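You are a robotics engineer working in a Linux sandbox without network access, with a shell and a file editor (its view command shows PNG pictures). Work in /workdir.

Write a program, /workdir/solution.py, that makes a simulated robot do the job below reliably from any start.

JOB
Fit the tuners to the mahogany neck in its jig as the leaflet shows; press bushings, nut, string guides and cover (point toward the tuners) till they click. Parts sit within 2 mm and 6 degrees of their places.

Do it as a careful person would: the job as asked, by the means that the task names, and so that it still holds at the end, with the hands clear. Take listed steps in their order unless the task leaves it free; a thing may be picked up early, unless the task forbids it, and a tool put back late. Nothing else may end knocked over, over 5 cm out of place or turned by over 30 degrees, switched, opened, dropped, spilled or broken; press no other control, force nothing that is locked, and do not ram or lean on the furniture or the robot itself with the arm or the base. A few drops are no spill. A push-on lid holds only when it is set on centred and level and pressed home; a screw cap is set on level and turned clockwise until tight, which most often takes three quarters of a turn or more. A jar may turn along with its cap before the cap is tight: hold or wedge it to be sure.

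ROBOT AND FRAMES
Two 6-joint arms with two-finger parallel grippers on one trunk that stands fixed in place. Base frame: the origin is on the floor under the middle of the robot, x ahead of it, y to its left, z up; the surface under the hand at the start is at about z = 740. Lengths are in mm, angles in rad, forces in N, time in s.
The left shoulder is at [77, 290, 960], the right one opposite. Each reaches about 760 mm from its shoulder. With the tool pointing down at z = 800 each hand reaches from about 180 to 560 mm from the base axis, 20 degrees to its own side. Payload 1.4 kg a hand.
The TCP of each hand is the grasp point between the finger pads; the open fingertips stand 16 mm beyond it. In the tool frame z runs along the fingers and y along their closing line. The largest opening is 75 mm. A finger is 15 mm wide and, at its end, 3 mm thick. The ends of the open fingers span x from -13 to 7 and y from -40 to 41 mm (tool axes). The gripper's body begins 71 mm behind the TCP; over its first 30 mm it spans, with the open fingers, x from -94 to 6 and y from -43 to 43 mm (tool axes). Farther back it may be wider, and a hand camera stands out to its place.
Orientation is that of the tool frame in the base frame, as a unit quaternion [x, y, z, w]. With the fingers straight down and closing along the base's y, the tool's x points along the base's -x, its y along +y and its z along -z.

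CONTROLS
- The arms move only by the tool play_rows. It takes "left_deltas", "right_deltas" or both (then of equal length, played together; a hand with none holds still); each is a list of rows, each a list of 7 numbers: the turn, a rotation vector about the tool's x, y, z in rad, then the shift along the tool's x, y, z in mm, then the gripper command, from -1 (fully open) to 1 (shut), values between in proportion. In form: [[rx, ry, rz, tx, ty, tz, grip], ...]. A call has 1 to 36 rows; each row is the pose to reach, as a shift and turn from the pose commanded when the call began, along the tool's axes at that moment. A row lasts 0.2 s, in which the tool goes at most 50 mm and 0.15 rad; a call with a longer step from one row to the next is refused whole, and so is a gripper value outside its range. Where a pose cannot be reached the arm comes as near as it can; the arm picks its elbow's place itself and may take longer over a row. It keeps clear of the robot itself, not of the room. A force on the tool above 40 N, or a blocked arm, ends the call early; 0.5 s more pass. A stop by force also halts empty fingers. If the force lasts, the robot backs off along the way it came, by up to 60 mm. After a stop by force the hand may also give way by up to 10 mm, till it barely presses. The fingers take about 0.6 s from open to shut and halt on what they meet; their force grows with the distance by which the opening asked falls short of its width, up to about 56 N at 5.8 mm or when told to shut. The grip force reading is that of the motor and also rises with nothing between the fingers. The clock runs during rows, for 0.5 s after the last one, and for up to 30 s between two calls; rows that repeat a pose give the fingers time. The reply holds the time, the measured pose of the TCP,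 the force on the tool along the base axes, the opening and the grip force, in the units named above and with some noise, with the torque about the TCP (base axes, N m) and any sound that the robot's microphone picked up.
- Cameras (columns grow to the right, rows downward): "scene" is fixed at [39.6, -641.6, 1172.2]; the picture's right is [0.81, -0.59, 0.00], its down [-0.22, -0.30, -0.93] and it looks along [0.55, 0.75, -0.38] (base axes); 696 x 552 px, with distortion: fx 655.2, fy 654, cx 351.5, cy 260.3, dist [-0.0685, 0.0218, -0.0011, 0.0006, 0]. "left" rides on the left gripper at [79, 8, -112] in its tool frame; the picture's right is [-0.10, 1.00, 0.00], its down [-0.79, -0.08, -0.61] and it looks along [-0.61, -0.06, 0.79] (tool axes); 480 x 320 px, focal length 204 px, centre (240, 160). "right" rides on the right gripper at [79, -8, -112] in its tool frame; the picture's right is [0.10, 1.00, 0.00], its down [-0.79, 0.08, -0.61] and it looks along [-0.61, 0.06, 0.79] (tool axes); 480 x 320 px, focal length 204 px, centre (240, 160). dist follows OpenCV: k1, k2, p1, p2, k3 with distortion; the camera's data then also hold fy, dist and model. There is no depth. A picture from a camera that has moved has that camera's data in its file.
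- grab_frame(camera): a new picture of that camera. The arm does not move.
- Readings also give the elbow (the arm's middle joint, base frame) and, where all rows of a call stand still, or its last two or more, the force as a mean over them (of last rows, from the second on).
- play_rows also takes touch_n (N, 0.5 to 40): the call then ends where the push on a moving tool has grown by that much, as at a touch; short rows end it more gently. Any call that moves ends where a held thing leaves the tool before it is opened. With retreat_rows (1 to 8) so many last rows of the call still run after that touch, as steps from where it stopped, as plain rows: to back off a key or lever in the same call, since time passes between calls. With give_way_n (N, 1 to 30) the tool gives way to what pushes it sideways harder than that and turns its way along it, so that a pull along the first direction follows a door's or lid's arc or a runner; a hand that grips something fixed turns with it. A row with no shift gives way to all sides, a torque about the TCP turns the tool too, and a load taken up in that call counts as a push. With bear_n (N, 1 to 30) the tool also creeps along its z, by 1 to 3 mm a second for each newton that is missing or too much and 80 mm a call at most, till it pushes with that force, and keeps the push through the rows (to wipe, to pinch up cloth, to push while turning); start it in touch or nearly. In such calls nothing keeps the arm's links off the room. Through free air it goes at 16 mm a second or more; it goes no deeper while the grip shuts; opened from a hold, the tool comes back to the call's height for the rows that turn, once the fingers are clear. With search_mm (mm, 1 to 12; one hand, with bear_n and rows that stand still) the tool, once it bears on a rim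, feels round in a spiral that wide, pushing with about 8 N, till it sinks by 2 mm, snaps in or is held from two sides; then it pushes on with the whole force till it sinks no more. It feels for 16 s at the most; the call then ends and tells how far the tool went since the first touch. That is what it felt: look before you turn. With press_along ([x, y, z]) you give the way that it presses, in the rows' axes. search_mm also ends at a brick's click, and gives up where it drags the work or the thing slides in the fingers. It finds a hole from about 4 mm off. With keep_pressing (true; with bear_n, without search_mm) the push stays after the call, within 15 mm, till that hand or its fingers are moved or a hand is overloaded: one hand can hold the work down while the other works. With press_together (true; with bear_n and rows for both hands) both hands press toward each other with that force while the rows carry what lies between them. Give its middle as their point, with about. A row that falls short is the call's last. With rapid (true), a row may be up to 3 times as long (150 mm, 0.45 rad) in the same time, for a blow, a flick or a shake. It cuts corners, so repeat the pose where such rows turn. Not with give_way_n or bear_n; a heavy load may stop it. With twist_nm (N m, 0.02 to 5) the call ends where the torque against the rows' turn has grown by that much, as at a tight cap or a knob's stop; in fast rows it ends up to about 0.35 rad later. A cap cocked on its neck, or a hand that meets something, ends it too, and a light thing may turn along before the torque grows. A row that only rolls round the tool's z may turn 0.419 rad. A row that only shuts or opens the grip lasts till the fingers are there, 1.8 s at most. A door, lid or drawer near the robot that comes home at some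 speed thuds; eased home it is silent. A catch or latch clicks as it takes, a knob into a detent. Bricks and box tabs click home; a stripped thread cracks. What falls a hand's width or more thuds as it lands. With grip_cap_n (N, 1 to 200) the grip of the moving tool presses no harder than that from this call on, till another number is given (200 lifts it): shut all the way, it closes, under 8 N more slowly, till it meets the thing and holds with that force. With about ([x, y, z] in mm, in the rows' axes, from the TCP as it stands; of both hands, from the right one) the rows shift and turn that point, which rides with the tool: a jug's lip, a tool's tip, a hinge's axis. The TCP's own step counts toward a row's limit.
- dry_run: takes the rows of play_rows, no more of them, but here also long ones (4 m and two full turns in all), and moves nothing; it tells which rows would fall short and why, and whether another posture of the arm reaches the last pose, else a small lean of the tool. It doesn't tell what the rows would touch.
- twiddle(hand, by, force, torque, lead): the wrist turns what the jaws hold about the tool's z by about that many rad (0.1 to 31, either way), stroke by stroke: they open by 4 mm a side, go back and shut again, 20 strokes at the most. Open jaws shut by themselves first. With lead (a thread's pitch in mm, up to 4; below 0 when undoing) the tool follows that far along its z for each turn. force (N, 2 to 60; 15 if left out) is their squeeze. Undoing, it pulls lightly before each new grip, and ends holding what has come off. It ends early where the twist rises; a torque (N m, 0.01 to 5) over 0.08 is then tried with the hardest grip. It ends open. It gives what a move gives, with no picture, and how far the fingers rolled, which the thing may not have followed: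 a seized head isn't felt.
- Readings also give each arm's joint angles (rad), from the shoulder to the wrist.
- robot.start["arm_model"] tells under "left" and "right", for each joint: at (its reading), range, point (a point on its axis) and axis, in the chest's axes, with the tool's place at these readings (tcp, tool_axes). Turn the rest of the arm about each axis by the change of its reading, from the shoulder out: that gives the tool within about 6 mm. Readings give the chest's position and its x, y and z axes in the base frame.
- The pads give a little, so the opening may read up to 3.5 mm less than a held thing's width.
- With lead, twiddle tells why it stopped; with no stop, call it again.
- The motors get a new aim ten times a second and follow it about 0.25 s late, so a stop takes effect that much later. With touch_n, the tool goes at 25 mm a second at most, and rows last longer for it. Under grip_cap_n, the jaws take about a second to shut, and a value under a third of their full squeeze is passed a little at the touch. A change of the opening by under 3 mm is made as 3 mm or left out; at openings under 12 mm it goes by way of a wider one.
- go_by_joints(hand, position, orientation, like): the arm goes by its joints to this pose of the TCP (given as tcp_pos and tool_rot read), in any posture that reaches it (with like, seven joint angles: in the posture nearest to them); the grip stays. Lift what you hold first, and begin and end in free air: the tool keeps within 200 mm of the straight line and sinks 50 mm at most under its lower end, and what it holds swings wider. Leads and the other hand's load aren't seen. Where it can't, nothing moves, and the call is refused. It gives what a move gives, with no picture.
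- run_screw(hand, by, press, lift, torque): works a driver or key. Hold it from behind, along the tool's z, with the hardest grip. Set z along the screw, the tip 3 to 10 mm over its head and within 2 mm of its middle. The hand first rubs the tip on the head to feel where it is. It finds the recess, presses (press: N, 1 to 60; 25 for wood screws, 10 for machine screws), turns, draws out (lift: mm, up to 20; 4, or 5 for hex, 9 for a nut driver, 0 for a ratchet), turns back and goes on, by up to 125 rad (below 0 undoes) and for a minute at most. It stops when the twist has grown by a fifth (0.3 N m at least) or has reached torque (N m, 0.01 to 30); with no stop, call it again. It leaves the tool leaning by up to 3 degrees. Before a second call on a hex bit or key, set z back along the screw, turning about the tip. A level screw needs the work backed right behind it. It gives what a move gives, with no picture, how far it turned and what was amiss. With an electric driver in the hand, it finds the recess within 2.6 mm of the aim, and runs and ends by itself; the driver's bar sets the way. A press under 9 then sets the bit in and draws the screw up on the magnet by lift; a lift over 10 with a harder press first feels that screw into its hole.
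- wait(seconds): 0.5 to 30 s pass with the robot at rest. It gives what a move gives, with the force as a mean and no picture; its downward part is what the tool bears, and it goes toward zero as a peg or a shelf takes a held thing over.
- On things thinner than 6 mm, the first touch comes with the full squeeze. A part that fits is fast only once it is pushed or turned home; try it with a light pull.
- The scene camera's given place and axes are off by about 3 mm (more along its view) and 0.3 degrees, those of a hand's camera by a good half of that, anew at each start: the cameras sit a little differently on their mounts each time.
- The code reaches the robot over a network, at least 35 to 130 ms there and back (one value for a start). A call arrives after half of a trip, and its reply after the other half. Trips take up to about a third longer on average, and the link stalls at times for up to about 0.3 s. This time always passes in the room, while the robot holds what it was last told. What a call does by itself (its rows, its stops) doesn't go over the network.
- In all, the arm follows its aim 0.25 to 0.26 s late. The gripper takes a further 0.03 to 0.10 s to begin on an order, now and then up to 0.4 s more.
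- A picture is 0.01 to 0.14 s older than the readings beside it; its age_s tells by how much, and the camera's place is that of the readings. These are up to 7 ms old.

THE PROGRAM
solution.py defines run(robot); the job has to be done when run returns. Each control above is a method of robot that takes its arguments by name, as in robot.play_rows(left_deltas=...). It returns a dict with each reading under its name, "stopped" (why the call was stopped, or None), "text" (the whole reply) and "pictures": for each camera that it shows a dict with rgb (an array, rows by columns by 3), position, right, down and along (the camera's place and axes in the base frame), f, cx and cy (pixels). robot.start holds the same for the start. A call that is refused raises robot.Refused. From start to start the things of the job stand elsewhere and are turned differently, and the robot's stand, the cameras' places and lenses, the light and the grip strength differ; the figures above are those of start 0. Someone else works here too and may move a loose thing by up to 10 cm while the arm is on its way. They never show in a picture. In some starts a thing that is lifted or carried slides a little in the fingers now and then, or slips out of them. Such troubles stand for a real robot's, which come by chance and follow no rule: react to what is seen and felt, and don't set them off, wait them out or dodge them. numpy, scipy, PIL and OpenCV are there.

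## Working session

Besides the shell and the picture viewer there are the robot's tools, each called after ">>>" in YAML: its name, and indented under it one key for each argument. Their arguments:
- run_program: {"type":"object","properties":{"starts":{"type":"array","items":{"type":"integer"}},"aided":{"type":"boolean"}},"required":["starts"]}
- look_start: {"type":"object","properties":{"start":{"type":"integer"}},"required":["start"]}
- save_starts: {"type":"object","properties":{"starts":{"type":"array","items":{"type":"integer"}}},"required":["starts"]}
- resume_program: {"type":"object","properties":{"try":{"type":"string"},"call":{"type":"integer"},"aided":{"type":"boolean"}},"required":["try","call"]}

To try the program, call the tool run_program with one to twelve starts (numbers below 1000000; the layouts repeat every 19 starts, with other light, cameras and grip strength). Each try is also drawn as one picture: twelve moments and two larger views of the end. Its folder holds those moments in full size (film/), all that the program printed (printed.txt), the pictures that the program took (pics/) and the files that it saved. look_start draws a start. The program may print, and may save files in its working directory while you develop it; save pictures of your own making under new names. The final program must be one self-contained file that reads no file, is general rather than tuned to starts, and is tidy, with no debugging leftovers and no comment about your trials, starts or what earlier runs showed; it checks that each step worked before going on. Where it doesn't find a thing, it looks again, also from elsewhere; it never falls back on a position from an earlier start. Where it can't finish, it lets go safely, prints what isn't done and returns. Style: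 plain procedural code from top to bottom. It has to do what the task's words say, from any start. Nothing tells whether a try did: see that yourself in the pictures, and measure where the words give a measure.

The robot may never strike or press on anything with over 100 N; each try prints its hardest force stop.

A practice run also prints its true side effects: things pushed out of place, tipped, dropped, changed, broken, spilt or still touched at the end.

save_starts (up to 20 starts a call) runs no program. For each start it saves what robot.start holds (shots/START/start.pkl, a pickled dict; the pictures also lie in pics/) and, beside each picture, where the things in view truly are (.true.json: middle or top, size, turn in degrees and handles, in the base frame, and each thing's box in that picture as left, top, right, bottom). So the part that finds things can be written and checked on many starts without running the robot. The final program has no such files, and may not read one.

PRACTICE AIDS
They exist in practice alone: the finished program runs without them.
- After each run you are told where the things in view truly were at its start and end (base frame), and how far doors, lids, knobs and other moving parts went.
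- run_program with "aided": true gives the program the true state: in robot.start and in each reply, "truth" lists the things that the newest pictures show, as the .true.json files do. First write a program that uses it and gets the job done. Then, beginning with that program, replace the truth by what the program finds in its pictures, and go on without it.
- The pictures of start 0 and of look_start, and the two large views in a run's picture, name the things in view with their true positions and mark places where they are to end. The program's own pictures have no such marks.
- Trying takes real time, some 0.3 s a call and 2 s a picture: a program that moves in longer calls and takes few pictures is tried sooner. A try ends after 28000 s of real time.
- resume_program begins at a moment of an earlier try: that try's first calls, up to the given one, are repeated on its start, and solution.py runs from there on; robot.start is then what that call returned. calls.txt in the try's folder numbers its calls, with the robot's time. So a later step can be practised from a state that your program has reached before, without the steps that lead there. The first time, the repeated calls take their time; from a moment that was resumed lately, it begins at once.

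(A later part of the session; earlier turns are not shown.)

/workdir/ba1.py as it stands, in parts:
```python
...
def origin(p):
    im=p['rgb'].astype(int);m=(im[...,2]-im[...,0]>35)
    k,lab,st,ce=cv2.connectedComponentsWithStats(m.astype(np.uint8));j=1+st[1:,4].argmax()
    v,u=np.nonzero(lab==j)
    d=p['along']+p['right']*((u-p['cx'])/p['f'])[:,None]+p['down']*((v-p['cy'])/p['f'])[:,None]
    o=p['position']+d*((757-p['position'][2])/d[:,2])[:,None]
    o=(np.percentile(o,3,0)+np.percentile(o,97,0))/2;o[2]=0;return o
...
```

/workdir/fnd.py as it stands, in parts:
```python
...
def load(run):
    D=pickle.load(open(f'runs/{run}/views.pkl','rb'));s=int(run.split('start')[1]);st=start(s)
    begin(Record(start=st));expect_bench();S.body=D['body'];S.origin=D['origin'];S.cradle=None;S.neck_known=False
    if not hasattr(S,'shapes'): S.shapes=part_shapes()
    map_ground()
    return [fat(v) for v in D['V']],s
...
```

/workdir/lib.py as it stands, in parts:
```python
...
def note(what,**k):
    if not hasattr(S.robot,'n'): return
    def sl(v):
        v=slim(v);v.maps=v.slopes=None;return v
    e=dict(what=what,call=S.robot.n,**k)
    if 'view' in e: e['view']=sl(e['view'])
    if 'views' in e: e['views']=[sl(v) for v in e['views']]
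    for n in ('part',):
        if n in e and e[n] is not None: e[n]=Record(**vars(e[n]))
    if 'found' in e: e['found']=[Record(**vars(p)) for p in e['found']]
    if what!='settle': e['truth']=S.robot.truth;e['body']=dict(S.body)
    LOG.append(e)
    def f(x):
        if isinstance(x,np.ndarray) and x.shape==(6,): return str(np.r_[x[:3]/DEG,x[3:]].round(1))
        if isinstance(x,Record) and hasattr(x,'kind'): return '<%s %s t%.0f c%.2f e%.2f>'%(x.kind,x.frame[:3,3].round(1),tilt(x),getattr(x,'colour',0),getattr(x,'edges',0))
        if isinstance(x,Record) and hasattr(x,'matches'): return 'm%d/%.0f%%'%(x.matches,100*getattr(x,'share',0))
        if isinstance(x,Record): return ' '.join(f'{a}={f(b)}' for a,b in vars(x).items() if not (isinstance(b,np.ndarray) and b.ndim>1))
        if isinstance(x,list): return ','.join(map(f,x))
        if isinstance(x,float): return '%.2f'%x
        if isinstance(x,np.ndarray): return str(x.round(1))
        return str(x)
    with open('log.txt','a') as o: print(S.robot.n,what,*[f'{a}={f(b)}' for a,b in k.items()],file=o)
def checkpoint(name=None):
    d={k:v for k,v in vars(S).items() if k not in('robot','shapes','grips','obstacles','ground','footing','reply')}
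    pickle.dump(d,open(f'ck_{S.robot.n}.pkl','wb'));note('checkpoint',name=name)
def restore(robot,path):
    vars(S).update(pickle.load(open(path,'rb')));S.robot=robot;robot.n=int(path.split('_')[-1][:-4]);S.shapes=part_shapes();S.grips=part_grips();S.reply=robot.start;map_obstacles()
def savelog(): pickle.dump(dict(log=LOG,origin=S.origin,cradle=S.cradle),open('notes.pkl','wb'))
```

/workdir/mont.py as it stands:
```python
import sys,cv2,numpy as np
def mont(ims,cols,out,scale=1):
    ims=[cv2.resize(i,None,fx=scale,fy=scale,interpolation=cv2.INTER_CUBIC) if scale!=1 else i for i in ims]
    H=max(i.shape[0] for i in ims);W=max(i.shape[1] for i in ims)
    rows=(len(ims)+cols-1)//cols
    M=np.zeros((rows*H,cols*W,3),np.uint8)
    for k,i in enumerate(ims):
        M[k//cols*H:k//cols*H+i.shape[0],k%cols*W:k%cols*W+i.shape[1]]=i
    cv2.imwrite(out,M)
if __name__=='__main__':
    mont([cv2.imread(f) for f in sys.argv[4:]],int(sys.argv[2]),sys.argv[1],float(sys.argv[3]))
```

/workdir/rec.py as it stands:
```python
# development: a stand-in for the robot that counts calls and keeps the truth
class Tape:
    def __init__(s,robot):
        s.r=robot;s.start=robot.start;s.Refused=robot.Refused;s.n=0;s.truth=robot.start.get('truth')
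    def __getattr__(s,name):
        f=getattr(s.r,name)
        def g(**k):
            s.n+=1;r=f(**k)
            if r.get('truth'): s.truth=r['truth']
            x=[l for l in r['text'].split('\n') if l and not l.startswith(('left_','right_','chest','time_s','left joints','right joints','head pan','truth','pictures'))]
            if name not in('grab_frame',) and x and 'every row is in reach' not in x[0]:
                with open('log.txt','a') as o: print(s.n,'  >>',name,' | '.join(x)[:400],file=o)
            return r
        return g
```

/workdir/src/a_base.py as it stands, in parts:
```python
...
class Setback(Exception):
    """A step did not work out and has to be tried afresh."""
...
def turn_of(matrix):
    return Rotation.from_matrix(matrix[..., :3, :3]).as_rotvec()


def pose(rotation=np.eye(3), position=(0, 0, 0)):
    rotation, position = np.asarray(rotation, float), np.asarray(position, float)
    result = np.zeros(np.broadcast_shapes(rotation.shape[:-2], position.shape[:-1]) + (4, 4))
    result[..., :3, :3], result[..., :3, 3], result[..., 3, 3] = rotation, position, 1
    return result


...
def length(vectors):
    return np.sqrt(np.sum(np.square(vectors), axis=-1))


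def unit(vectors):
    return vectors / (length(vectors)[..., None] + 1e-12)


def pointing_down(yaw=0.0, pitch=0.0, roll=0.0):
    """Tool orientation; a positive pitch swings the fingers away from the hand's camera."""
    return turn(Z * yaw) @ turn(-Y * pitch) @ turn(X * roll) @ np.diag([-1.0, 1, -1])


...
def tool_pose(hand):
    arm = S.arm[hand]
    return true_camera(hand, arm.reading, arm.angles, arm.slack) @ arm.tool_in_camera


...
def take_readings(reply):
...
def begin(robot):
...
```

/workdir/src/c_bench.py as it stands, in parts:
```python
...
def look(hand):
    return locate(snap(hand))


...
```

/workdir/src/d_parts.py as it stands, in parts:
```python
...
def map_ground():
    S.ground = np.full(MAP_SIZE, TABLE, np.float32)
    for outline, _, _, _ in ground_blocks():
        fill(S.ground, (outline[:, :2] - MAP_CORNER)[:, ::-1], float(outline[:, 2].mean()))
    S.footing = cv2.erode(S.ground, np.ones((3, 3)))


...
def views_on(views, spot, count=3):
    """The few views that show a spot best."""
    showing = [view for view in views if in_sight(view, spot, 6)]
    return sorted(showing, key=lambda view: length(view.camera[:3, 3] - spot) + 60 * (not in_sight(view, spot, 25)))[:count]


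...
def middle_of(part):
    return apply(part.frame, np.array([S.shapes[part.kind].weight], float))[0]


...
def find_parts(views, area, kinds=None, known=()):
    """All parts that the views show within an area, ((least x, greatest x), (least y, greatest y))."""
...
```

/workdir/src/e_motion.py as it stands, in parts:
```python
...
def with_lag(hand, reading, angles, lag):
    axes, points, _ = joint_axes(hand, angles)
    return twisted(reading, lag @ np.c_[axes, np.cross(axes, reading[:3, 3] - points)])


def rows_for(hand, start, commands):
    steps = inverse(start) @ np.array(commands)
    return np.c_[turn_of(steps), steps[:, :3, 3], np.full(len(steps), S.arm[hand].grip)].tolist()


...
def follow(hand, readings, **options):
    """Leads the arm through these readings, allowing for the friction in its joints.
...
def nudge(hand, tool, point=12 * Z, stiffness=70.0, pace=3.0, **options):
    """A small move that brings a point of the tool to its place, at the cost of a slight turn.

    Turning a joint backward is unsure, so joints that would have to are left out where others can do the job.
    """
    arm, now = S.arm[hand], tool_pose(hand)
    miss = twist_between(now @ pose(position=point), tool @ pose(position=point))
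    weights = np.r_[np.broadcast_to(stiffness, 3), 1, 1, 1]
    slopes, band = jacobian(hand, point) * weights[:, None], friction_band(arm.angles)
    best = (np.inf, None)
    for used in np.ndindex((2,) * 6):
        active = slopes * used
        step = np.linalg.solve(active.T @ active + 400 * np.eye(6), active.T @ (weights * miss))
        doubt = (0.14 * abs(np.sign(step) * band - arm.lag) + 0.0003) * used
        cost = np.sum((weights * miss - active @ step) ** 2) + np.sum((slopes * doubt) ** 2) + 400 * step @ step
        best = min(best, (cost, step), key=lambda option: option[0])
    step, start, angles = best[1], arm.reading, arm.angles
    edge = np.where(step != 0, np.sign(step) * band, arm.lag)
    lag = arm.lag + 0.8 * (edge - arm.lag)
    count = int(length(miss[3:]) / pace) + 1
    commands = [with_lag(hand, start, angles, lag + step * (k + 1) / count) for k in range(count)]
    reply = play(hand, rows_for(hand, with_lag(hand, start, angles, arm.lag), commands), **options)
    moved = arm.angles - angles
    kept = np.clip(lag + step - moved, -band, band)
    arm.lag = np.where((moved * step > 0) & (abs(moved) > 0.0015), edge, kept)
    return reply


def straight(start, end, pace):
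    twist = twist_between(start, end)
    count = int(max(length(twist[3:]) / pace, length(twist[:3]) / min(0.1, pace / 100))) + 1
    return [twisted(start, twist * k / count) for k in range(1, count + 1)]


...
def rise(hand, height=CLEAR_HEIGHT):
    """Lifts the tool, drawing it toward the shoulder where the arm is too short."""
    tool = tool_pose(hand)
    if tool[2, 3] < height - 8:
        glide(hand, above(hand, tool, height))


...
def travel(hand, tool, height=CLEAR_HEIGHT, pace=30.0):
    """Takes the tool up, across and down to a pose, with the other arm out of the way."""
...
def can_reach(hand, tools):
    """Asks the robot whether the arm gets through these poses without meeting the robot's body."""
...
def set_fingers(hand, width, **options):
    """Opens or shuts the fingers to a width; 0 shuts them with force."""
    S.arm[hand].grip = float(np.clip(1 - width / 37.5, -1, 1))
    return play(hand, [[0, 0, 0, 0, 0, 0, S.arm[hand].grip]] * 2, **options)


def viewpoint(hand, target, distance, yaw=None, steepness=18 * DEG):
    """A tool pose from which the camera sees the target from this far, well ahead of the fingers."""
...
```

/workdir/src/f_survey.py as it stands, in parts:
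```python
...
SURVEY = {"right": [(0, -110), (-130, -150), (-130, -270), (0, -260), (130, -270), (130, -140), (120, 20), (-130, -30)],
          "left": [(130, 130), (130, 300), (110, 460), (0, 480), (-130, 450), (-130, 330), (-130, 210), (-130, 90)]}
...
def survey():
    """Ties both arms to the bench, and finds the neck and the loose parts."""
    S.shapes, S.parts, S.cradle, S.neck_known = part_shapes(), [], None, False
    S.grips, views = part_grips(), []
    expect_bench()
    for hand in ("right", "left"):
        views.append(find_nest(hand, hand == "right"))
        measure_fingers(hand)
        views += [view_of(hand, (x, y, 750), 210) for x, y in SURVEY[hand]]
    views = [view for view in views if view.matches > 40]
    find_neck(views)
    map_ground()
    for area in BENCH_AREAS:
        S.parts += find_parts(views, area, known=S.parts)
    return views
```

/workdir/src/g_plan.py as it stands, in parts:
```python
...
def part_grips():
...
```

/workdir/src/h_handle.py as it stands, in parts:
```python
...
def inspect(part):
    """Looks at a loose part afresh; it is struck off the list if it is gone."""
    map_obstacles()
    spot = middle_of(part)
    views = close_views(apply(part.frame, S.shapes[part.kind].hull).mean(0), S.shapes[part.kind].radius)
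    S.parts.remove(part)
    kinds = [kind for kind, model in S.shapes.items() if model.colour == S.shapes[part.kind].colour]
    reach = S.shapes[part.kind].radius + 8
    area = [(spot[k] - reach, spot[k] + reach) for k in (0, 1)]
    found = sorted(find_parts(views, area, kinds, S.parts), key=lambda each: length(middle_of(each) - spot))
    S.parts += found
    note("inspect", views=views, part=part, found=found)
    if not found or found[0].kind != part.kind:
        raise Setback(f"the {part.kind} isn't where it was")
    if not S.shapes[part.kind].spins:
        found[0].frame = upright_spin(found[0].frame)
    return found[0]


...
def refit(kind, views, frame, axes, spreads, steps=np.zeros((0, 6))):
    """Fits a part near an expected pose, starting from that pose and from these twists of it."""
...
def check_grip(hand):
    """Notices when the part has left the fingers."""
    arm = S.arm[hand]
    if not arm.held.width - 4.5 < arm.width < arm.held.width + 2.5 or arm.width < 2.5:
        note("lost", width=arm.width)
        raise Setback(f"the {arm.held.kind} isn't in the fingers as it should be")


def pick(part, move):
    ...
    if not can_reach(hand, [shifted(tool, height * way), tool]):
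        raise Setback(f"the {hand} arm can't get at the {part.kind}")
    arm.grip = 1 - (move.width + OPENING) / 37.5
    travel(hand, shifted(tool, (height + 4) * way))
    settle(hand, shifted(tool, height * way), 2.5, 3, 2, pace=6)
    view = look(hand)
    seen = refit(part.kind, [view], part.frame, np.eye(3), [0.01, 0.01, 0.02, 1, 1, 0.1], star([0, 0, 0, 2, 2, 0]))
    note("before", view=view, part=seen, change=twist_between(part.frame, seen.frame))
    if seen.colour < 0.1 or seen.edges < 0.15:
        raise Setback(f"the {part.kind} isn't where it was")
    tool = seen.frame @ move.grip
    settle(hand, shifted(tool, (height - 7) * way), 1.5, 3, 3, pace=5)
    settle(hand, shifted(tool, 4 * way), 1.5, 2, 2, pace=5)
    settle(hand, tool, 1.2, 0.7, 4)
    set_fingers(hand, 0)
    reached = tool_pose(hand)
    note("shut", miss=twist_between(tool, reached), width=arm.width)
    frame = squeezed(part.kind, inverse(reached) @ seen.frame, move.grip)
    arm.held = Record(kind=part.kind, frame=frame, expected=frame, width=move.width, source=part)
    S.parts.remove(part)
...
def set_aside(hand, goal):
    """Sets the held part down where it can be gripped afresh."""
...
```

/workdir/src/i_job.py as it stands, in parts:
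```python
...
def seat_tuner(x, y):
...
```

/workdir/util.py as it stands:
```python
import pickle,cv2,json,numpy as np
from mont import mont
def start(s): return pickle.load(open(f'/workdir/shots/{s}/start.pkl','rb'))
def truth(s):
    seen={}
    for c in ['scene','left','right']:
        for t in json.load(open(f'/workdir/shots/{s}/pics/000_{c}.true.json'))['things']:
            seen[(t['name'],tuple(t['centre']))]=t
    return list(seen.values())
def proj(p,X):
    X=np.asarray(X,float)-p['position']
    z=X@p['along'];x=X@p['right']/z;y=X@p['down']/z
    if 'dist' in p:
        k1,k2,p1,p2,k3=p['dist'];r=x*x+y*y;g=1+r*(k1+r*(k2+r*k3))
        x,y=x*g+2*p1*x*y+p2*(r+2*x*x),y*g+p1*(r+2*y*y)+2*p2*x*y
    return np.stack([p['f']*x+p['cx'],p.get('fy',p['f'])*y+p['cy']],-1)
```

```bash
cd /workdir; python - <<'E'
p='src/e_motion.py';s=open(p).read()
s=s.replace('''    return np.c_[turn_of(steps), steps[:, :3, 3], np.full(len(steps), S.arm[hand].grip)].tolist()
''','''    turns = turn_of(steps)
    for before, vector in zip(turns, turns[1:]):
        if length(vector - before) > np.pi:
            vector -= 2 * np.pi * unit(vector)
    return np.c_[turns, steps[:, :3, 3], np.full(len(steps), S.arm[hand].grip)].tolist()
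''')
s=s.replace('''    moved = arm.angles - angles
''','''    moved = arm.angles - angles
    note("nudge", ask=(step * 1e3).round(1).tolist(), cmd=((lag + step - arm.lag) * 1e3).round(1).tolist(), got=(moved * 1e3).round().astype(int).tolist())
''')
open(p,'w').write(s)
p='lib.py';s=open(p).read()
s=s.replace("if what!='settle':","if what not in('settle','nudge'):")
open(p,'w').write(s)
E
cat > solution.py <<'E'
import os;os.environ['OMP_NUM_THREADS']='1';os.environ['OPENBLAS_NUM_THREADS']='1'
import sys;sys.path.insert(0,'/workdir')
from lib import *
from rec import Tape
def run(robot):
    robot=Tape(robot);t0=time.time()
    try:
        restore(robot,'/workdir/runs/017_start0/ck_128.pkl')
        for x,y in sorted(POSTS,key=lambda p:(-p[0],-p[1]))[1:]:
            try: seat_tuner(x,y);checkpoint()
            except Setback as e: note("setback",e=e);print(e);break
    finally: savelog();print(robot.n,'%.0fs'%(time.time()-t0))
E
```

```text
(no output)
```

>>> resume_program:
  try: "runs/017_start0"
  call: 128
  aided: true

```text
start 0: the program ran to its end; ended at 280 s after 98 calls; force stops 0; side effects: none; picture: runs/018_start0/film.png
truly, at the start (base frame, mm): mahogany neck middle [605.0, 210.0, 777.0], turned -89.0 degrees; bass side tuner middle [390.0, -178.0, 767.0], turned -9.0 degrees; bass side tuner middle [501.0, -172.0, 767.0], turned 24.0 degrees; bass side tuner middle [565.0, -140.0, 767.0], turned -104.0 degrees; treble side tuner middle [362.0, -264.0, 767.0], turned -27.0 degrees; treble side tuner middle [474.0, -252.0, 767.0], turned -153.0 degrees; treble side tuner middle [578.0, -270.0, 767.0], turned 39.0 degrees; tuner bushing middle [352.0, 190.0, 753.0], turned 86.0 degrees; tuner bushing middle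 [398.0, 351.0, 744.0], turned 168.0 degrees; tuner bushing middle [396.0, -75.0, 744.0], turned -90.0 degrees; tuner bushing middle [382.0, 43.0, 753.0], turned 158.0 degrees; tuner bushing middle [392.0, 246.0, 746.0], turned 94.0 degrees; tuner bushing middle [375.0, -12.0, 753.0], turned -56.0 degrees; bone nut middle [395.0, 410.0, 742.0], turned 178.0 degrees; truss rod cover middle [332.0, 259.0, 751.0], turned 0.0 degrees; string guide middle [317.0, 328.0, 744.0], turned 25.0 degrees
truly, at the end (base frame, mm): mahogany neck middle [605.0, 210.0, 777.0], turned -89.0 degrees; bass side tuner middle [528.0, -59.0, 777.0], turned -89.0 degrees; bass side tuner middle [527.0, -20.0, 777.0], turned -90.0 degrees; bass side tuner middle [528.0, 21.0, 777.0], turned -88.0 degrees; treble side tuner middle [362.0, -264.0, 767.0], turned -27.0 degrees; treble side tuner middle [512.0, -211.0, 767.0], turned -152.0 degrees; treble side tuner middle [578.0, -270.0, 767.0], turned 39.0 degrees; tuner bushing middle [352.0, 190.0, 753.0], turned 86.0 degrees; tuner bushing middle [398.0, 351.0, 744.0], turned 168.0 degrees; tuner bushing middle [396.0, -75.0, 744.0], turned -90.0 degrees; tuner bushing middle [382.0, 43.0, 753.0], turned 158.0 degrees; tuner bushing middle [392.0, 246.0, 746.0], turned 94.0 degrees; tuner bushing middle [375.0, -12.0, 753.0], turned -56.0 degrees; bone nut middle [395.0, 410.0, 742.0], turned 178.0 degrees; truss rod cover middle [332.0, 259.0, 751.0], turned 0.0 degrees; string guide middle [317.0, 328.0, 744.0], turned 25.0 degrees
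the near tuner isn't where it was
226 50s
```

```bash
cd /workdir; ls runs | tail -1; cat runs/018_start0/log.txt | grep -v 'held\|inspect\|before' | cut -c1-170 | head -120
```

```text
018_start0
138 plan move=hand=right width=5.80 direct=True cost=2.01
145 nudge ask=0.00,15.90,8.00,-29.80,5.60,-6.70 cmd=0.00,15.90,8.00,-29.80,12.20,-16.30 got=0,18,8,-28,3,-7
145 settle miss=[ 1.  -0.9 -0.3] across=1.50 q3=1.51
146 nudge ask=0.00,37.30,5.50,-43.20,5.40,-4.90 cmd=0.00,37.30,5.50,-43.20,5.40,-4.90 got=0,36,7,-42,7,-2
146 settle miss=[ 0.6 -0.7  0.2] across=1.50 q3=1.52
147 nudge ask=0.00,6.30,4.40,-15.60,2.70,-1.90 cmd=0.00,6.30,4.40,-15.60,2.70,-1.90 got=0,9,0,-15,3,0
147 settle miss=[-1.5 -0.1 -0.1] across=1.20 q3=1.52
148 nudge ask=-3.40,0.00,5.80,-1.90,-10.20,-3.00 cmd=-9.80,0.00,5.80,-1.90,-19.80,-3.00 got=-5,0,11,-9,-10,-5
148 settle miss=[ 0.8 -0.4  1.1] across=1.20 q3=1.53
149 nudge ask=-3.20,0.00,0.00,-2.10,-7.20,0.00 cmd=-3.20,0.00,0.00,-2.10,-7.20,0.00 got=0,0,-2,0,0,0
149 settle miss=[ 1.  -0.5  1.4] across=1.20 q3=1.53
150 nudge ask=-4.00,0.00,0.00,-2.50,-9.00,0.00 cmd=-4.00,0.00,0.00,-2.50,-9.00,0.00 got=-6,2,0,2,-10,-2
150 settle miss=[0.9 0.3 1.2] across=1.20 q3=1.53
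151 shut miss=[ 1.1  0.2 -0.1 -0.5  0.2  0. ] width=4.70
159 nudge ask=-2.00,20.00,-14.20,0.00,-5.30,0.00 cmd=-2.00,19.90,-14.20,0.00,-5.30,0.00 got=-3,25,-25,9,-7,0
159 settle miss=[-1.   0.3 -0.2] across=2 q3=1.24
161 nudge ask=0.00,8.90,0.00,-8.10,-2.10,4.10 cmd=0.00,9.00,0.00,-10.50,-2.10,13.70 got=0,7,-1,-2,0,4
161 settle miss=[-0.5  0.4 -1.1] across=0.60 q3=1.24
162 nudge ask=0.00,1.60,0.00,-1.70,-3.50,3.70 cmd=0.00,1.60,0.00,-1.70,-3.50,3.70 got=0,7,-7,2,-5,2
162 settle miss=[-0.5 -0.3  0.8] across=0.60 q3=1.24
163 nudge ask=0.00,0.00,20.10,-26.20,0.00,0.00 cmd=0.00,0.00,24.90,-26.20,0.00,0.00 got=0,0,10,-17,1,0
163 settle miss=[-1.2 -1.1 -3.3] across=0.60 q3=1.25
164 nudge ask=0.00,0.00,14.10,-13.70,0.00,0.00 cmd=0.00,0.00,14.10,-13.70,0.00,0.00 got=1,0,5,-7,6,0
164 settle miss=[-0.9 -1.2 -2.6] across=0.60 q3=1.25
165 nudge ask=-0.50,6.60,11.00,-15.20,0.00,0.00 cmd=-0.50,6.60,11.00,-15.20,0.00,0.00 got=4,-2,11,-14,12,1
165 settle miss=[-1.9 -0.  -4.8] across=0.50 q3=1.26
166 nudge ask=0.00,4.60,7.40,-8.10,-7.80,0.00 cmd=0.00,4.60,7.40,-8.10,-7.80,0.00 got=1,0,7,-11,0,6
166 settle miss=[-1.8 -0.4 -3.4] across=0.50 q3=1.27
167 nudge ask=-1.60,2.70,3.70,0.00,-9.80,-7.70 cmd=-1.60,2.70,3.70,0.00,-9.80,-11.70 got=-3,2,7,-10,-11,-2
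167 settle miss=[-1.2 -1.3 -1.3] across=0.50 q3=1.28
167 seated off=[1.2 1.3 1.3]
170 after view=m279/75% part=<far tuner [ 20.6  -0.5 759.3] t1 c0.91 e0.62> off=[-0.5  0.2 -0.5 -0.4 -0.5  0. ]
170 checkpoint name=None
181 plan move=hand=right width=5.80 direct=True cost=0.95
185 nudge ask=0.00,9.40,4.40,-8.30,0.00,0.00 cmd=0.00,9.40,4.40,-8.30,0.00,0.00 got=2,14,3,-3,0,0
185 settle miss=[1.1 0.7 1. ] across=2.50 q3=1.92
187 nudge ask=0.00,14.40,6.00,-22.20,-2.20,-7.50 cmd=0.00,14.40,6.00,-22.20,-10.20,-17.10 got=-2,19,0,-16,-2,-7
187 settle miss=[-0.1  0.4  0.6] across=1.50 q3=1.92
188 nudge ask=0.00,35.90,21.20,-57.10,-2.00,-2.40 cmd=0.00,36.00,21.20,-57.10,-2.00,-2.40 got=0,35,14,-54,0,-5
188 settle miss=[-1.8 -0.2 -2.1] across=1.50 q3=1.93
189 nudge ask=0.00,0.00,11.00,-11.20,-1.70,2.70 cmd=0.00,0.00,11.00,-11.20,-1.70,12.30 got=0,-2,18,-21,0,2
189 settle miss=[-0.4  0.1  1.5] across=1.50 q3=1.95
190 nudge ask=0.00,5.90,2.80,-7.70,-1.10,1.40 cmd=0.00,5.80,2.80,-7.70,-1.10,1.40 got=2,7,3,-4,0,2
190 settle miss=[1.6 0.2 0.4] across=1.20 q3=1.95
191 nudge ask=-2.10,0.00,0.00,-5.80,-3.50,0.00 cmd=-3.70,0.00,0.00,-5.80,-3.50,0.00 got=-4,2,0,-10,-5,0
191 settle miss=[-0.1 -0.8  0.6] across=1.20 q3=1.95
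192 shut miss=[ 0.2 -0.  -0.1  0.1  0.7 -0.4] width=4.70
199 nudge ask=-2.70,16.40,7.60,-22.20,0.00,0.00 cmd=-2.70,16.40,7.60,-22.20,0.00,0.00 got=-3,18,4,-21,0,0
199 settle miss=[-1.4  0.4 -0.9] across=2 q3=1.30
201 nudge ask=-1.00,9.50,3.80,-8.20,-11.40,-13.90 cmd=-1.00,9.50,3.80,-8.20,-17.90,-23.50 got=-3,10,8,-14,-14,-14
201 settle miss=[-0.2  0.5  1.8] across=0.60 q3=1.31
202 nudge ask=0.00,0.00,-8.00,10.00,-3.30,-2.20 cmd=0.00,0.00,-19.20,19.60,-3.30,-2.20 got=0,2,0,3,1,0
202 settle miss=[0.3 0.9 1.9] across=0.60 q3=1.31
203 nudge ask=0.00,0.00,-7.60,7.40,-3.50,-2.00 cmd=0.00,0.00,-7.60,7.40,-3.50,-2.00 got=0,0,-7,6,-7,-2
203 settle miss=[ 0.  -0.2  0.5] across=0.60 q3=1.30
204 nudge ask=0.00,10.30,0.00,-7.30,0.00,-2.50 cmd=0.00,11.90,0.00,-16.90,0.00,-2.50 got=0,9,-8,0,0,-3
204 settle miss=[-0.7 -0.6 -2.1] across=0.60 q3=1.29
205 nudge ask=-0.50,4.20,0.00,0.00,0.00,0.00 cmd=-0.50,4.20,0.00,0.00,0.00,0.00 got=0,0,1,0,0,0
205 settle miss=[-0.7 -0.6 -2. ] across=0.60 q3=1.29
206 nudge ask=-0.50,10.60,0.00,-4.90,0.00,0.00 cmd=-0.50,10.60,0.00,-4.90,0.00,0.00 got=0,1,0,0,0,0
206 settle miss=[-0.3 -0.4 -4.5] across=0.50 q3=1.29
207 nudge ask=-0.50,9.80,0.00,-6.10,0.00,0.00 cmd=-0.50,9.80,0.00,-6.10,0.00,0.00 got=0,13,-7,0,-5,0
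207 settle miss=[ 0.4 -0.9  0.3] across=0.50 q3=1.29
208 nudge ask=0.00,0.00,0.00,-0.90,5.40,0.00 cmd=0.00,0.00,0.00,-0.90,11.00,0.00 got=0,0,0,0,0,0
208 settle miss=[ 0.3 -0.6  0.2] across=0.50 q3=1.29
208 seated off=[-0.3  0.6 -0.2]
211 after view=m326/75% part=<far tuner [ 21.7 -40.1 759.4] t1 c0.49 e0.40> off=[ 0.5 -0.2  1.2  0.7 -0.1  0.1]
211 checkpoint name=None
220 plan move=hand=right width=5.80 direct=True cost=1.76
225 nudge ask=0.00,13.40,0.00,-9.50,0.00,-6.60 cmd=0.00,13.40,0.00,-9.50,0.00,-16.20 got=2,12,7,-16,-2,-7
225 settle miss=[ 1.2 -0.7  1.2] across=2.50 q3=1.68
226 setback e=the near tuner isn't where it was
```

```bash
cd /workdir; cat > solution.py <<'E'
import os;os.environ['OMP_NUM_THREADS']='1';os.environ['OPENBLAS_NUM_THREADS']='1'
import sys;sys.path.insert(0,'/workdir')
from lib import *
from rec import Tape
def run(robot):
    robot=Tape(robot);begin(robot);h='right';arm=S.arm[h];o=open('out.txt','w')
    goal=pose(pointing_down(.4,.2),(540,-60,830))
    for k in range(0,1): follow(h,straight(arm.reading,goal,15))
    r0,a0=arm.reading.copy(),arm.angles.copy();print(a0,file=o)
    def go(dq):
        T=with_lag(h,r0,a0,dq*1e-3)
        r=robot.go_by_joints(hand=h,position=T[:3,3].tolist(),orientation=Rotation.from_matrix(T[:3,:3]).as_quat().tolist());take_readings(r)
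        print(dq.astype(int),((arm.angles-a0)*1e3).round().astype(int),(arm.reading[:3,3]-r0[:3,3]).round(1),r['time_s'],file=o)
    dq=np.zeros(6);go(dq);go(dq)
    for j in (3,1,4):
        for st in [3]*6+[-3]*10+[12]:
            dq[j]+=st;go(dq)
E
```

```text
(no output)
```

>>> run_program:
  starts: [0]
  aided: true

```text
start 0: the program ran to its end; ended at 48 s after 54 calls; force stops 0; side effects: none; picture: runs/019_start0/film.png
truly, at the start (base frame, mm): mahogany neck middle [605.0, 210.0, 777.0], turned -89.0 degrees; bass side tuner middle [390.0, -178.0, 767.0], turned -9.0 degrees; bass side tuner middle [501.0, -172.0, 767.0], turned 24.0 degrees; bass side tuner middle [565.0, -140.0, 767.0], turned -104.0 degrees; treble side tuner middle [362.0, -264.0, 767.0], turned -27.0 degrees; treble side tuner middle [474.0, -252.0, 767.0], turned -153.0 degrees; treble side tuner middle [578.0, -270.0, 767.0], turned 39.0 degrees; tuner bushing middle [352.0, 190.0, 753.0], turned 86.0 degrees; tuner bushing middle [398.0, 351.0, 744.0], turned 168.0 degrees; tuner bushing middle [396.0, -75.0, 744.0], turned -90.0 degrees; tuner bushing middle [382.0, 43.0, 753.0], turned 158.0 degrees; tuner bushing middle [392.0, 246.0, 746.0], turned 94.0 degrees; tuner bushing middle [375.0, -12.0, 753.0], turned -56.0 degrees; bone nut middle [395.0, 410.0, 742.0], turned 178.0 degrees; truss rod cover middle [332.0, 259.0, 751.0], turned 0.0 degrees; string guide middle [317.0, 328.0, 744.0], turned 25.0 degrees
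truly, at the end (base frame, mm): mahogany neck middle [605.0, 210.0, 777.0], turned -89.0 degrees; bass side tuner middle [390.0, -178.0, 767.0], turned -9.0 degrees; bass side tuner middle [501.0, -172.0, 767.0], turned 24.0 degrees; bass side tuner middle [565.0, -140.0, 767.0], turned -104.0 degrees; treble side tuner middle [362.0, -264.0, 767.0], turned -27.0 degrees; treble side tuner middle [474.0, -252.0, 767.0], turned -153.0 degrees; treble side tuner middle [578.0, -270.0, 767.0], turned 39.0 degrees; tuner bushing middle [352.0, 190.0, 753.0], turned 86.0 degrees; tuner bushing middle [398.0, 351.0, 744.0], turned 168.0 degrees; tuner bushing middle [396.0, -75.0, 744.0], turned -90.0 degrees; tuner bushing middle [382.0, 43.0, 753.0], turned 158.0 degrees; tuner bushing middle [392.0, 246.0, 746.0], turned 94.0 degrees; tuner bushing middle [375.0, -12.0, 753.0], turned -56.0 degrees; bone nut middle [395.0, 410.0, 742.0], turned 178.0 degrees; truss rod cover middle [332.0, 259.0, 751.0], turned 0.0 degrees; string guide middle [317.0, 328.0, 744.0], turned 25.0 degrees
```

```bash
cd /workdir; cat runs/019_start0/out.txt; head -3 runs/019_start0/log.txt
```

```text
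[0.47 1.29 0.33 1.33 1.58 0.09]
[0 0 0 0 0 0] [  2  12 -32  12   2   2] [0.9 1.  1.7] 5.1
[0 0 0 0 0 0] [  2  12 -32  12   2   0] [0.9 1.  1.7] 5.9
[0 0 0 3 0 0] [  2  17 -27  12   2   0] [-0.8  0.2 -2.3] 6.7
[0 0 0 6 0 0] [  2   7 -21  14   2   0] [-0.9  0.3  1.8] 7.5
[0 0 0 9 0 0] [  2   8 -11  14   2   0] [-2.8 -0.4 -2. ] 8.3
[ 0  0  0 12  0  0] [2 8 3 9 2 0] [-4.4 -1.2 -5.7] 9.2
[ 0  0  0 15  0  0] [ 0  0 15  7  0  0] [-4.9 -1.9 -4. ] 10.0
[ 0  0  0 18  0  0] [ 2  0 10 11  2  0] [-4.7 -1.6 -1.9] 10.8
[ 0  0  0 15  0  0] [ 2  0  8 11  2  0] [-4.9 -1.3 -1.9] 11.6
[ 0  0  0 12  0  0] [  2   0 -16  19   2   0] [-1.7 -0.2  4.2] 12.4
[0 0 0 9 0 0] [ 2  0 -9 16  2  2] [-2.9  0.1  2. ] 13.2
[0 0 0 6 0 0] [  0   0 -11  14   2   0] [-1.8 -1.1  2.8] 14.1
[0 0 0 3 0 0] [  2   7 -34  21   2   0] [-0.6  1.2  4.7] 14.9
[0 0 0 0 0 0] [  2  10 -39  19   2   2] [0.5 1.4 4.9] 15.7
[ 0  0  0 -3  0  0] [  2  15 -46  21   2   0] [1.2 1.5 3.7] 16.5
[ 0  0  0 -6  0  0] [ 2 15 -4  0  2  0] [-1.8 -0.1 -6.8] 17.3
[ 0  0  0 -9  0  0] [ 2 12  7 -9  2  0] [-1.3  0.1 -7.4] 18.1
[  0   0   0 -12   0   0] [ 2 10  7 -9  2  0] [-1.2  0.1 -7.2] 18.9
[0 0 0 0 0 0] [  0   7  12 -10   2   0] [-1.3 -0.4 -7. ] 19.8
[0 3 0 0 0 0] [  2 -11  59 -33   2   0] [-2.7 -0.8 -8.9] 20.6
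[0 6 0 0 0 0] [  2  -9  28 -14   2   0] [-1.6  0.3 -3. ] 21.4
[0 9 0 0 0 0] [  2  -7  26 -14   2   0] [-1.6 -0.1 -3.3] 22.2
[ 0 12  0  0  0  0] [  2 -11  48 -28   2   0] [-2.3 -0.3 -7.3] 23.0
[ 0 15  0  0  0  0] [  2  -6  33 -16   2   0] [-2.2 -0.6 -4.9] 23.9
[ 0 18  0  0  0  0] [  2  -9  52 -31   2   0] [-2.3 -0.2 -8.3] 24.7
[ 0 15  0  0  0  0] [  2  -9  40 -21   2   0] [-2.6 -0.3 -6.1] 25.5
[ 0 12  0  0  0  0] [  2  -7  33 -16   2   0] [-2.3 -0.8 -5.2] 26.3
[0 9 0 0 0 0] [  2  10 -20   7   2   2] [-0.2  1.4  0.2] 27.1
[0 6 0 0 0 0] [  2  19 -21  12   2   0] [-1.8 -0.1 -4.4] 28.0
[0 3 0 0 0 0] [  2  15 -28  16   2   0] [-1.   0.6 -0.7] 28.8
[0 0 0 0 0 0] [  2  19 -23  12   2   0] [-1.6  0.  -3.7] 29.6
[ 0 -3  0  0  0  0] [ 0 17 -7  7  2  0] [-2.7 -1.2 -6.8] 30.4
[ 0 -6  0  0  0  0] [  0  15 -25  11   2   0] [-0.1 -0.1 -1.2] 31.2
[ 0 -9  0  0  0  0] [ 2  8 -4  2  2  0] [-1.6  0.  -3.2] 32.0
[  0 -12   0   0   0   0] [  2   5 -27  11   2   0] [1.1 1.1 4.2] 32.9
[0 0 0 0 0 0] [  2   8 -18   9   2   0] [-0.5  0.3  0. ] 33.7
[0 0 0 0 3 0] [  2   8 -18   9   2   0] [-0.5  0.3 -0.2] 34.5
[0 0 0 0 6 0] [ 0  5 15 -7  2  0] [-2.  -1.3 -6. ] 35.3
[0 0 0 0 9 0] [  2   0  31 -16   9   0] [-2.4 -1.7 -7.8] 36.1
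[ 0  0  0  0 12  0] [  2   1  28 -14   9   0] [-2.4 -1.8 -8. ] 37.0
[ 0  0  0  0 15  0] [  0   1  28 -14   9   0] [-2.2 -2.4 -7.9] 37.8
[ 0  0  0  0 18  0] [ 2  1  0 -3 14  0] [ 0.4 -1.3 -1.1] 38.6
[ 0  0  0  0 15  0] [ 2  1  0 -3 14  0] [ 0.5 -1.3 -1. ] 39.4
[ 0  0  0  0 12  0] [  2   1 -16   4  14   0] [ 1.9 -0.6  3.4] 40.2
[0 0 0 0 9 0] [  2   1 -16   4  14   0] [ 1.9 -0.7  3.4] 41.0
[0 0 0 0 6 0] [  0   3 -27  12  12   0] [ 1.9 -0.6  4.8] 41.8
[0 0 0 0 3 0] [  2   7 -35  14  12   0] [2.3 0.  4.9] 42.6
[0 0 0 0 0 0] [  3  10 -42  18  12   0] [2.  0.5 4.7] 43.5
[ 0  0  0  0 -3  0] [  2  10 -42  23   6   0] [0.9 0.3 4.8] 44.4
[ 0  0  0  0 -6  0] [  2  19 -23  12   4   2] [-1.6 -0.3 -4.1] 45.1
[ 0  0  0  0 -9  0] [ 2 12  5 -2  2  0] [-2.7 -0.3 -7.5] 46.0
[  0   0   0   0 -12   0] [ 2  7 14 -7  2  2] [-2.5 -0.4 -7. ] 46.8
[0 0 0 0 0 0] [  2  -2  33 -21   4   2] [-2.  -0.5 -7.3] 47.6
1   >> play_rows right hand out of reach, approached as far as the arm can: row 18 (row 18: the arm can't take that pose from this posture; short by 15.0 mm and 0.035 rad)
```

```bash
cd /workdir
python - <<'E'
p='src/f_survey.py';s=open(p).read()
s+='''

def overview(targets, distance):
    """Pictures of these places on the bench, each by the hand that gets there most easily."""
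    costs = [{hand: viewpoint(hand, np.r_[target, 750.0], distance)[1] + 0.004 * length(target + S.origin[:2] - [200, 300 * SIDE[hand]])
              for hand in HANDS} for target in targets]
    views = []
    for hand in sorted(HANDS, key=lambda each: each != S.active):
        for target, cost in zip(targets, costs):
            tool = viewpoint(hand, np.r_[target, 750.0], distance)[0]
            if hand == min(cost, key=cost.get) and cost[hand] < np.inf and can_reach(hand, [tool]):
                travel(hand, tool)
                views.append(look(hand))
    return views


def recount(views, area):
    """Strikes off the loose parts that have left an area, and adds those that are new in it."""
    map_ground()
    for part in [part for part in S.parts if not part.fitted]:
        showing = views_on(views, middle_of(part))
        if showing and all(low < at < high for at, (low, high) in zip(middle_of(part), area)):
            seen = refit(part.kind, showing, part.frame, np.eye(3), [0.01, 0.01, 0.02, 1, 1, 0.1])
            if seen.colour < 0.1:
                S.parts.remove(part)
    found = find_parts(views, area, known=S.parts)
    S.parts += found
    note("recount", views=views, found=found)


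def take_stock(kind):
    """Looks round the place where a part went missing, and all over if none of this kind is at hand."""
    if S.missed_at is not None:
        x, y = S.missed_at[:2]
        S.missed_at = None
        corners = [(x + i * 55, y + j * 55) for i, j in ((-1, -1), (1, -1), (1, 1), (-1, 1))]
        recount(overview(np.array(corners), 210), ((max(x - 140, -290), min(x + 140, 215)), (max(y - 140, -400), min(y + 140, 620))))
    if kind in S.shapes and not any(part.kind == kind and not part.fitted for part in S.parts):
        S.searches += 1
        targets = np.array(SURVEY["right"] + SURVEY["left"] + [(0, 0), (0, 160), (0, 320)]) + 45 * np.sin(S.searches * np.array([2.1, 1.3]))
        recount(overview(targets, 190), ((-290, 215), (-400, 620)))
'''
s=s.replace("S.grips, views = part_grips(), []","S.grips, S.missed_at, S.searches, views = part_grips(), None, 0, []")
open(p,'w').write(s)
p='src/h_handle.py';s=open(p).read()
s=s.replace('''    if not found or found[0].kind != part.kind:
        raise''','''    if not found or found[0].kind != part.kind:
        S.missed_at = None if found else spot
        raise''')
s=s.replace('''    if seen.colour < 0.1 or seen.edges < 0.15:
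        raise''','''    if seen.colour < 0.1 or seen.edges < 0.15:
        S.parts.remove(part)
        S.missed_at = middle_of(part)
        raise''')
s=s.replace('''        note("lost", width=arm.width)
        raise Setback(f"the {arm.held.kind} isn't in the fingers as it should be")
''','''        note("lost", width=arm.width)
        kind, arm.held, S.missed_at = arm.held.kind, None, tool_pose(hand)[:3, 3]
        raise Setback(f"the {kind} isn't in the fingers as it should be")
''')
open(p,'w').write(s)
open('src/z_run.py','w').write('''

# ---------------------------------------------------------------- the job

def free_hands():
    """Leaves both hands empty, open and up, setting down what they still hold."""
    for hand, arm in S.arm.items():
        if arm.held:
            rise(hand)
            set_aside(hand, np.eye(4))
        if arm.grip > 0.6:
            set_fingers(hand, 22)
        rise(hand)


def accomplish(task, kind, step, *details):
    """Takes a step of the job, and takes it afresh after each setback."""
    for _ in range(7):
        try:
            free_hands()
            take_stock(kind)
            return step(*details)
        except (Setback, S.robot.Refused) as trouble:
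            print(f"{task}: {trouble}")
            note("setback", trouble=trouble)
    raise Setback(f"{task} didn't work out")
''')
p='lib.py';s=open(p).read()
s=s.replace("    vars(S).update(pickle.load(open(path,'rb')));","    S.missed_at=None;S.searches=0\n    vars(S).update(pickle.load(open(path,'rb')));")
open(p,'w').write(s)
E
cat > mk.py <<'E'
# mk.py CHECKPOINT|- 'body' : writes an experiment as solution.py
import sys,textwrap
ck=sys.argv[1];body=sys.stdin.read()
open('/workdir/solution.py','w').write('''import os;os.environ['OMP_NUM_THREADS']='1';os.environ['OPENBLAS_NUM_THREADS']='1'
import sys;sys.path.insert(0,'/workdir')
from lib import *
from rec import Tape
def run(robot):
    robot=Tape(robot);t0=time.time()
    try:
        %s
%s
    except Setback as e: print('SETBACK',e)
    finally: savelog();print(robot.n,'%%.0fs'%%(time.time()-t0))
'''%("begin(robot)" if ck=='-' else "restore(robot,'/workdir/runs/%s.pkl')"%ck,textwrap.indent(body,' '*8)))
E
python mk.py 018_start0/ck_211 <<'E'
for x,y in sorted(POSTS,key=lambda p:(-p[0],-p[1]))[3:]:
    accomplish('tuner','near tuner',seat_tuner,x,y);checkpoint()
E
head -3 runs/018_start0/calls.txt; tail -2 runs/018_start0/calls.txt
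```

```text
1 5.7 s play_rows
2 7.5 s play_rows
3 7.6 s grab_frame
225 280.0 s play_rows
226 280.1 s grab_frame
```

>>> resume_program:
  try: "runs/018_start0"
  call: 211
  aided: true

```text
start 0: the program ran to its end; ended at 1206 s after 892 calls; force stops 0; side effects: tn tuner4 on the floor; picture: runs/020_start0/film.png
truly, at the start (base frame, mm): mahogany neck middle [605.0, 210.0, 777.0], turned -89.0 degrees; bass side tuner middle [390.0, -178.0, 767.0], turned -9.0 degrees; bass side tuner middle [501.0, -172.0, 767.0], turned 24.0 degrees; bass side tuner middle [565.0, -140.0, 767.0], turned -104.0 degrees; treble side tuner middle [362.0, -264.0, 767.0], turned -27.0 degrees; treble side tuner middle [474.0, -252.0, 767.0], turned -153.0 degrees; treble side tuner middle [578.0, -270.0, 767.0], turned 39.0 degrees; tuner bushing middle [352.0, 190.0, 753.0], turned 86.0 degrees; tuner bushing middle [398.0, 351.0, 744.0], turned 168.0 degrees; tuner bushing middle [396.0, -75.0, 744.0], turned -90.0 degrees; tuner bushing middle [382.0, 43.0, 753.0], turned 158.0 degrees; tuner bushing middle [392.0, 246.0, 746.0], turned 94.0 degrees; tuner bushing middle [375.0, -12.0, 753.0], turned -56.0 degrees; bone nut middle [395.0, 410.0, 742.0], turned 178.0 degrees; truss rod cover middle [332.0, 259.0, 751.0], turned 0.0 degrees; string guide middle [317.0, 328.0, 744.0], turned 25.0 degrees
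truly, at the end (base frame, mm): mahogany neck middle [605.0, 210.0, 777.0], turned -89.0 degrees; bass side tuner middle [528.0, -59.0, 777.0], turned -89.0 degrees; bass side tuner middle [527.0, -20.0, 777.0], turned -90.0 degrees; bass side tuner middle [528.0, 21.0, 777.0], turned -88.0 degrees; treble side tuner middle [456.0, 21.0, 777.0], turned 88.0 degrees; treble side tuner middle [456.0, -19.0, 777.0], turned 88.0 degrees; tuner bushing middle [352.0, 190.0, 753.0], turned 86.0 degrees; tuner bushing middle [398.0, 351.0, 744.0], turned 168.0 degrees; tuner bushing middle [396.0, -75.0, 744.0], turned -90.0 degrees; tuner bushing middle [382.0, 43.0, 753.0], turned 158.0 degrees; tuner bushing middle [392.0, 246.0, 746.0], turned 94.0 degrees; tuner bushing middle [375.0, -12.0, 753.0], turned -56.0 degrees; bone nut middle [395.0, 410.0, 742.0], turned 178.0 degrees; truss rod cover middle [332.0, 259.0, 751.0], turned 0.0 degrees; string guide middle [317.0, 328.0, 744.0], turned 25.0 degrees; string guide middle [409.0, 133.0, 744.0], turned 160.0 degrees
tuner: the tuner won't go into its pocket
tuner: the near tuner isn't where it was
tuner: no loose near tuner is in sight
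tuner: the left hand didn't get to its place
tuner: the near tuner isn't where it was
tuner: the near tuner isn't where it was
tuner: no loose near tuner is in sight
tuner: no loose near tuner is in sight
tuner: the near tuner isn't where it was
SETBACK tuner didn't work out
1103 408s
```

```bash
cd /workdir; ls runs | tail -1; cat runs/020_start0/log.txt | grep -v 'nudge\|settle\|held' | cut -c1-190 | head -60
```

```text
020_start0
222 inspect views=m238/66%,m279/70% part=<near tuner [ -25.3 -222.1  749.1] t0 c0.78 e0.47> found=<near tuner [ -25.5 -221.8  749.4] t0 c0.75 e0.40>
222 plan move=hand=right width=5.80 direct=True cost=1.76
229 before view=m64/79% part=<near tuner [ -25.3 -222.   749.4] t1 c0.96 e0.50> change=[ 0.  -0.2  0.1  0.2 -0.2 -0. ]
233 shut miss=[-0.1  0.1  0.2  0.6  0.1  0.1] width=4.70
252 seated off=[ 2.9 -0.2  3.4]
264 seated off=[1.1 2.  3.4]
276 seated off=[0.6 1.3 3.4]
284 seated off=[1.7 0.9 2.5]
286 setback trouble=the tuner won't go into its pocket
297   >> play_rows heard: thud
309 inspect views=m228/62%,m208/66% part=<near tuner [-230.2  -48.5  745.2] t6 c0.00 e0.00> found=
309 setback trouble=the near tuner isn't where it was
329 recount views=m169/49%,m243/90%,m308/78%,m190/73% found=<bushing [-220.  -185.4  749.1] t180 c0.65 e0.14>,<guide [-107.8   58.6  751.1] t112 c1.47 e0.41>,<guide [-219.5 -138.1  753.7] t1
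339 inspect views=m157/60%,m255/64% part=<near tuner [-135.3 -260.3  749.2] t0 c0.77 e0.42> found=<near tuner [-135.1 -260.1  749.5] t0 c0.77 e0.43>
339 plan move=hand=right width=5.80 direct=True cost=1.09
345 before view=m46/72% part=<near tuner [-135.  -260.4  749.5] t0 c0.73 e0.37> change=[-0.3  0.3  0.   0.1 -0.3  0. ]
349 shut miss=[-0.1  0.4 -0.1 -1.3  0.7 -0.7] width=4.70
368 seated off=[2.9 1.7 4.4]
380 seated off=[0.5 1.2 2.4]
392 seated off=[3.2 2.5 5. ]
400 seated off=[0.5 0.7 0.7]
403 after view=m391/74% part=<near tuner [-20.6  41.  759.4] t1 c0.54 e0.41> off=[-0.2 -0.7 -1.5  0.4  1.   0.1]
403 checkpoint name=None
413 inspect views=m212/68%,m275/71% part=<near tuner [  96.4 -263.4  749.6] t7 c0.71 e0.32> found=<near tuner [  97.1 -263.   749.2] t0 c0.75 e0.44>
413 plan move=hand=right width=5.80 direct=True cost=1.25
419 before view=m42/64% part=<near tuner [  97.6 -263.1  749.2] t0 c0.66 e0.37> change=[-0.5  0.   0.7  0.5 -0.1  0. ]
428 shut miss=[ 0.3 -0.2  0.1  2.   1.7  1.8] width=4.50
444 seated off=[ 0.2  1.5 -0.4]
447 after view=m419/71% part=<near tuner [-20.3   0.2 759.4] t0 c0.65 e0.41> off=[ 0.3 -0.2 -2.3  0.7  0.2  0.1]
447 checkpoint name=None
546 recount views=m307/73%,m360/87%,m256/67%,m236/67%,m52/66%,m121/59%,m397/70%,m150/56%,m129/57%,m147/78%,m128/85%,m190/81%,m173/93%,m250/83%,m371/74%,m321/87%,m256/64%,m346/69%,m300/88% fo
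546 setback trouble=no loose near tuner is in sight
642 recount views=m210/56%,m270/64%,m287/86%,m193/83%,m200/90%,m196/93%,m269/70%,m311/91%,m190/90%,m294/70%,m325/74%,m313/83%,m349/84%,m283/90%,m202/78%,m253/73%,m114/63%,m232/63%,m248/69% f
651 setback trouble=the left hand didn't get to its place
659 inspect views=m92/73%,m203/64% part=<near tuner [140.  141.4 831.7] t108 c0.59 e0.17> found=
659 setback trouble=the near tuner isn't where it was
679 recount views=m268/64%,m116/53%,m102/59%,m300/68% found=
775 recount views=m180/53%,m172/67%,m219/84%,m238/83%,m215/88%,m417/70%,m312/92%,m286/75%,m332/71%,m367/74%,m296/74%,m294/90%,m219/67%,m169/78%,m31/70%,m123/51%,m196/58%,m305/83%,m399/77% fo
786 inspect views=m113/77%,m146/66% part=<near tuner [-210.7  558.5  749.7] t82 c1.10 e0.40> found=
786 setback trouble=the near tuner isn't where it was
806 recount views=m208/88%,m176/93%,m128/82%,m44/94% found=<bushing [-271.7  544.5  744.1] t63 c0.94 e0.14>,<bushing [-221.8  447.9  740.1] t0 c0.69 e0.17>,<bushing [-219.9  422.9  749.1] t1
904 recount views=m137/51%,m110/62%,m178/83%,m245/83%,m230/89%,m415/71%,m335/88%,m294/78%,m273/61%,m311/74%,m314/72%,m292/82%,m213/79%,m98/69%,m20/83%,m76/63%,m165/57%,m381/82%,m312/74% foun
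904 setback trouble=no loose near tuner is in sight
945   >> dry_run left hand would fall short: row 5 (row 5: the arm would meet the other arm; short by 29.0 mm and 0.052 rad; no clear posture reaches the last pose from here; it does with th
996 recount views=m350/82%,m274/88%,m198/74%,m237/72%,m98/68%,m229/63%,m255/73%,m463/78%,m271/67%,m278/81%,m221/85%,m208/86%,m193/93%,m291/66%,m308/94%,m196/90%,m327/76%,m332/79% found=<guid
996 setback trouble=no loose near tuner is in sight
1094 recount views=m186/54%,m163/52%,m214/82%,m154/80%,m197/85%,m178/95%,m257/79%,m387/83%,m275/93%,m244/64%,m361/73%,m346/87%,m350/79%,m328/89%,m252/82%,m278/69%,m74/54%,m157/52%,m366/71% f
1103 inspect views=m118/70%,m206/63% part=<near tuner [126.9 124.5 804.3] t110 c0.75 e0.19> found=
1103 setback trouble=the near tuner isn't where it was
```

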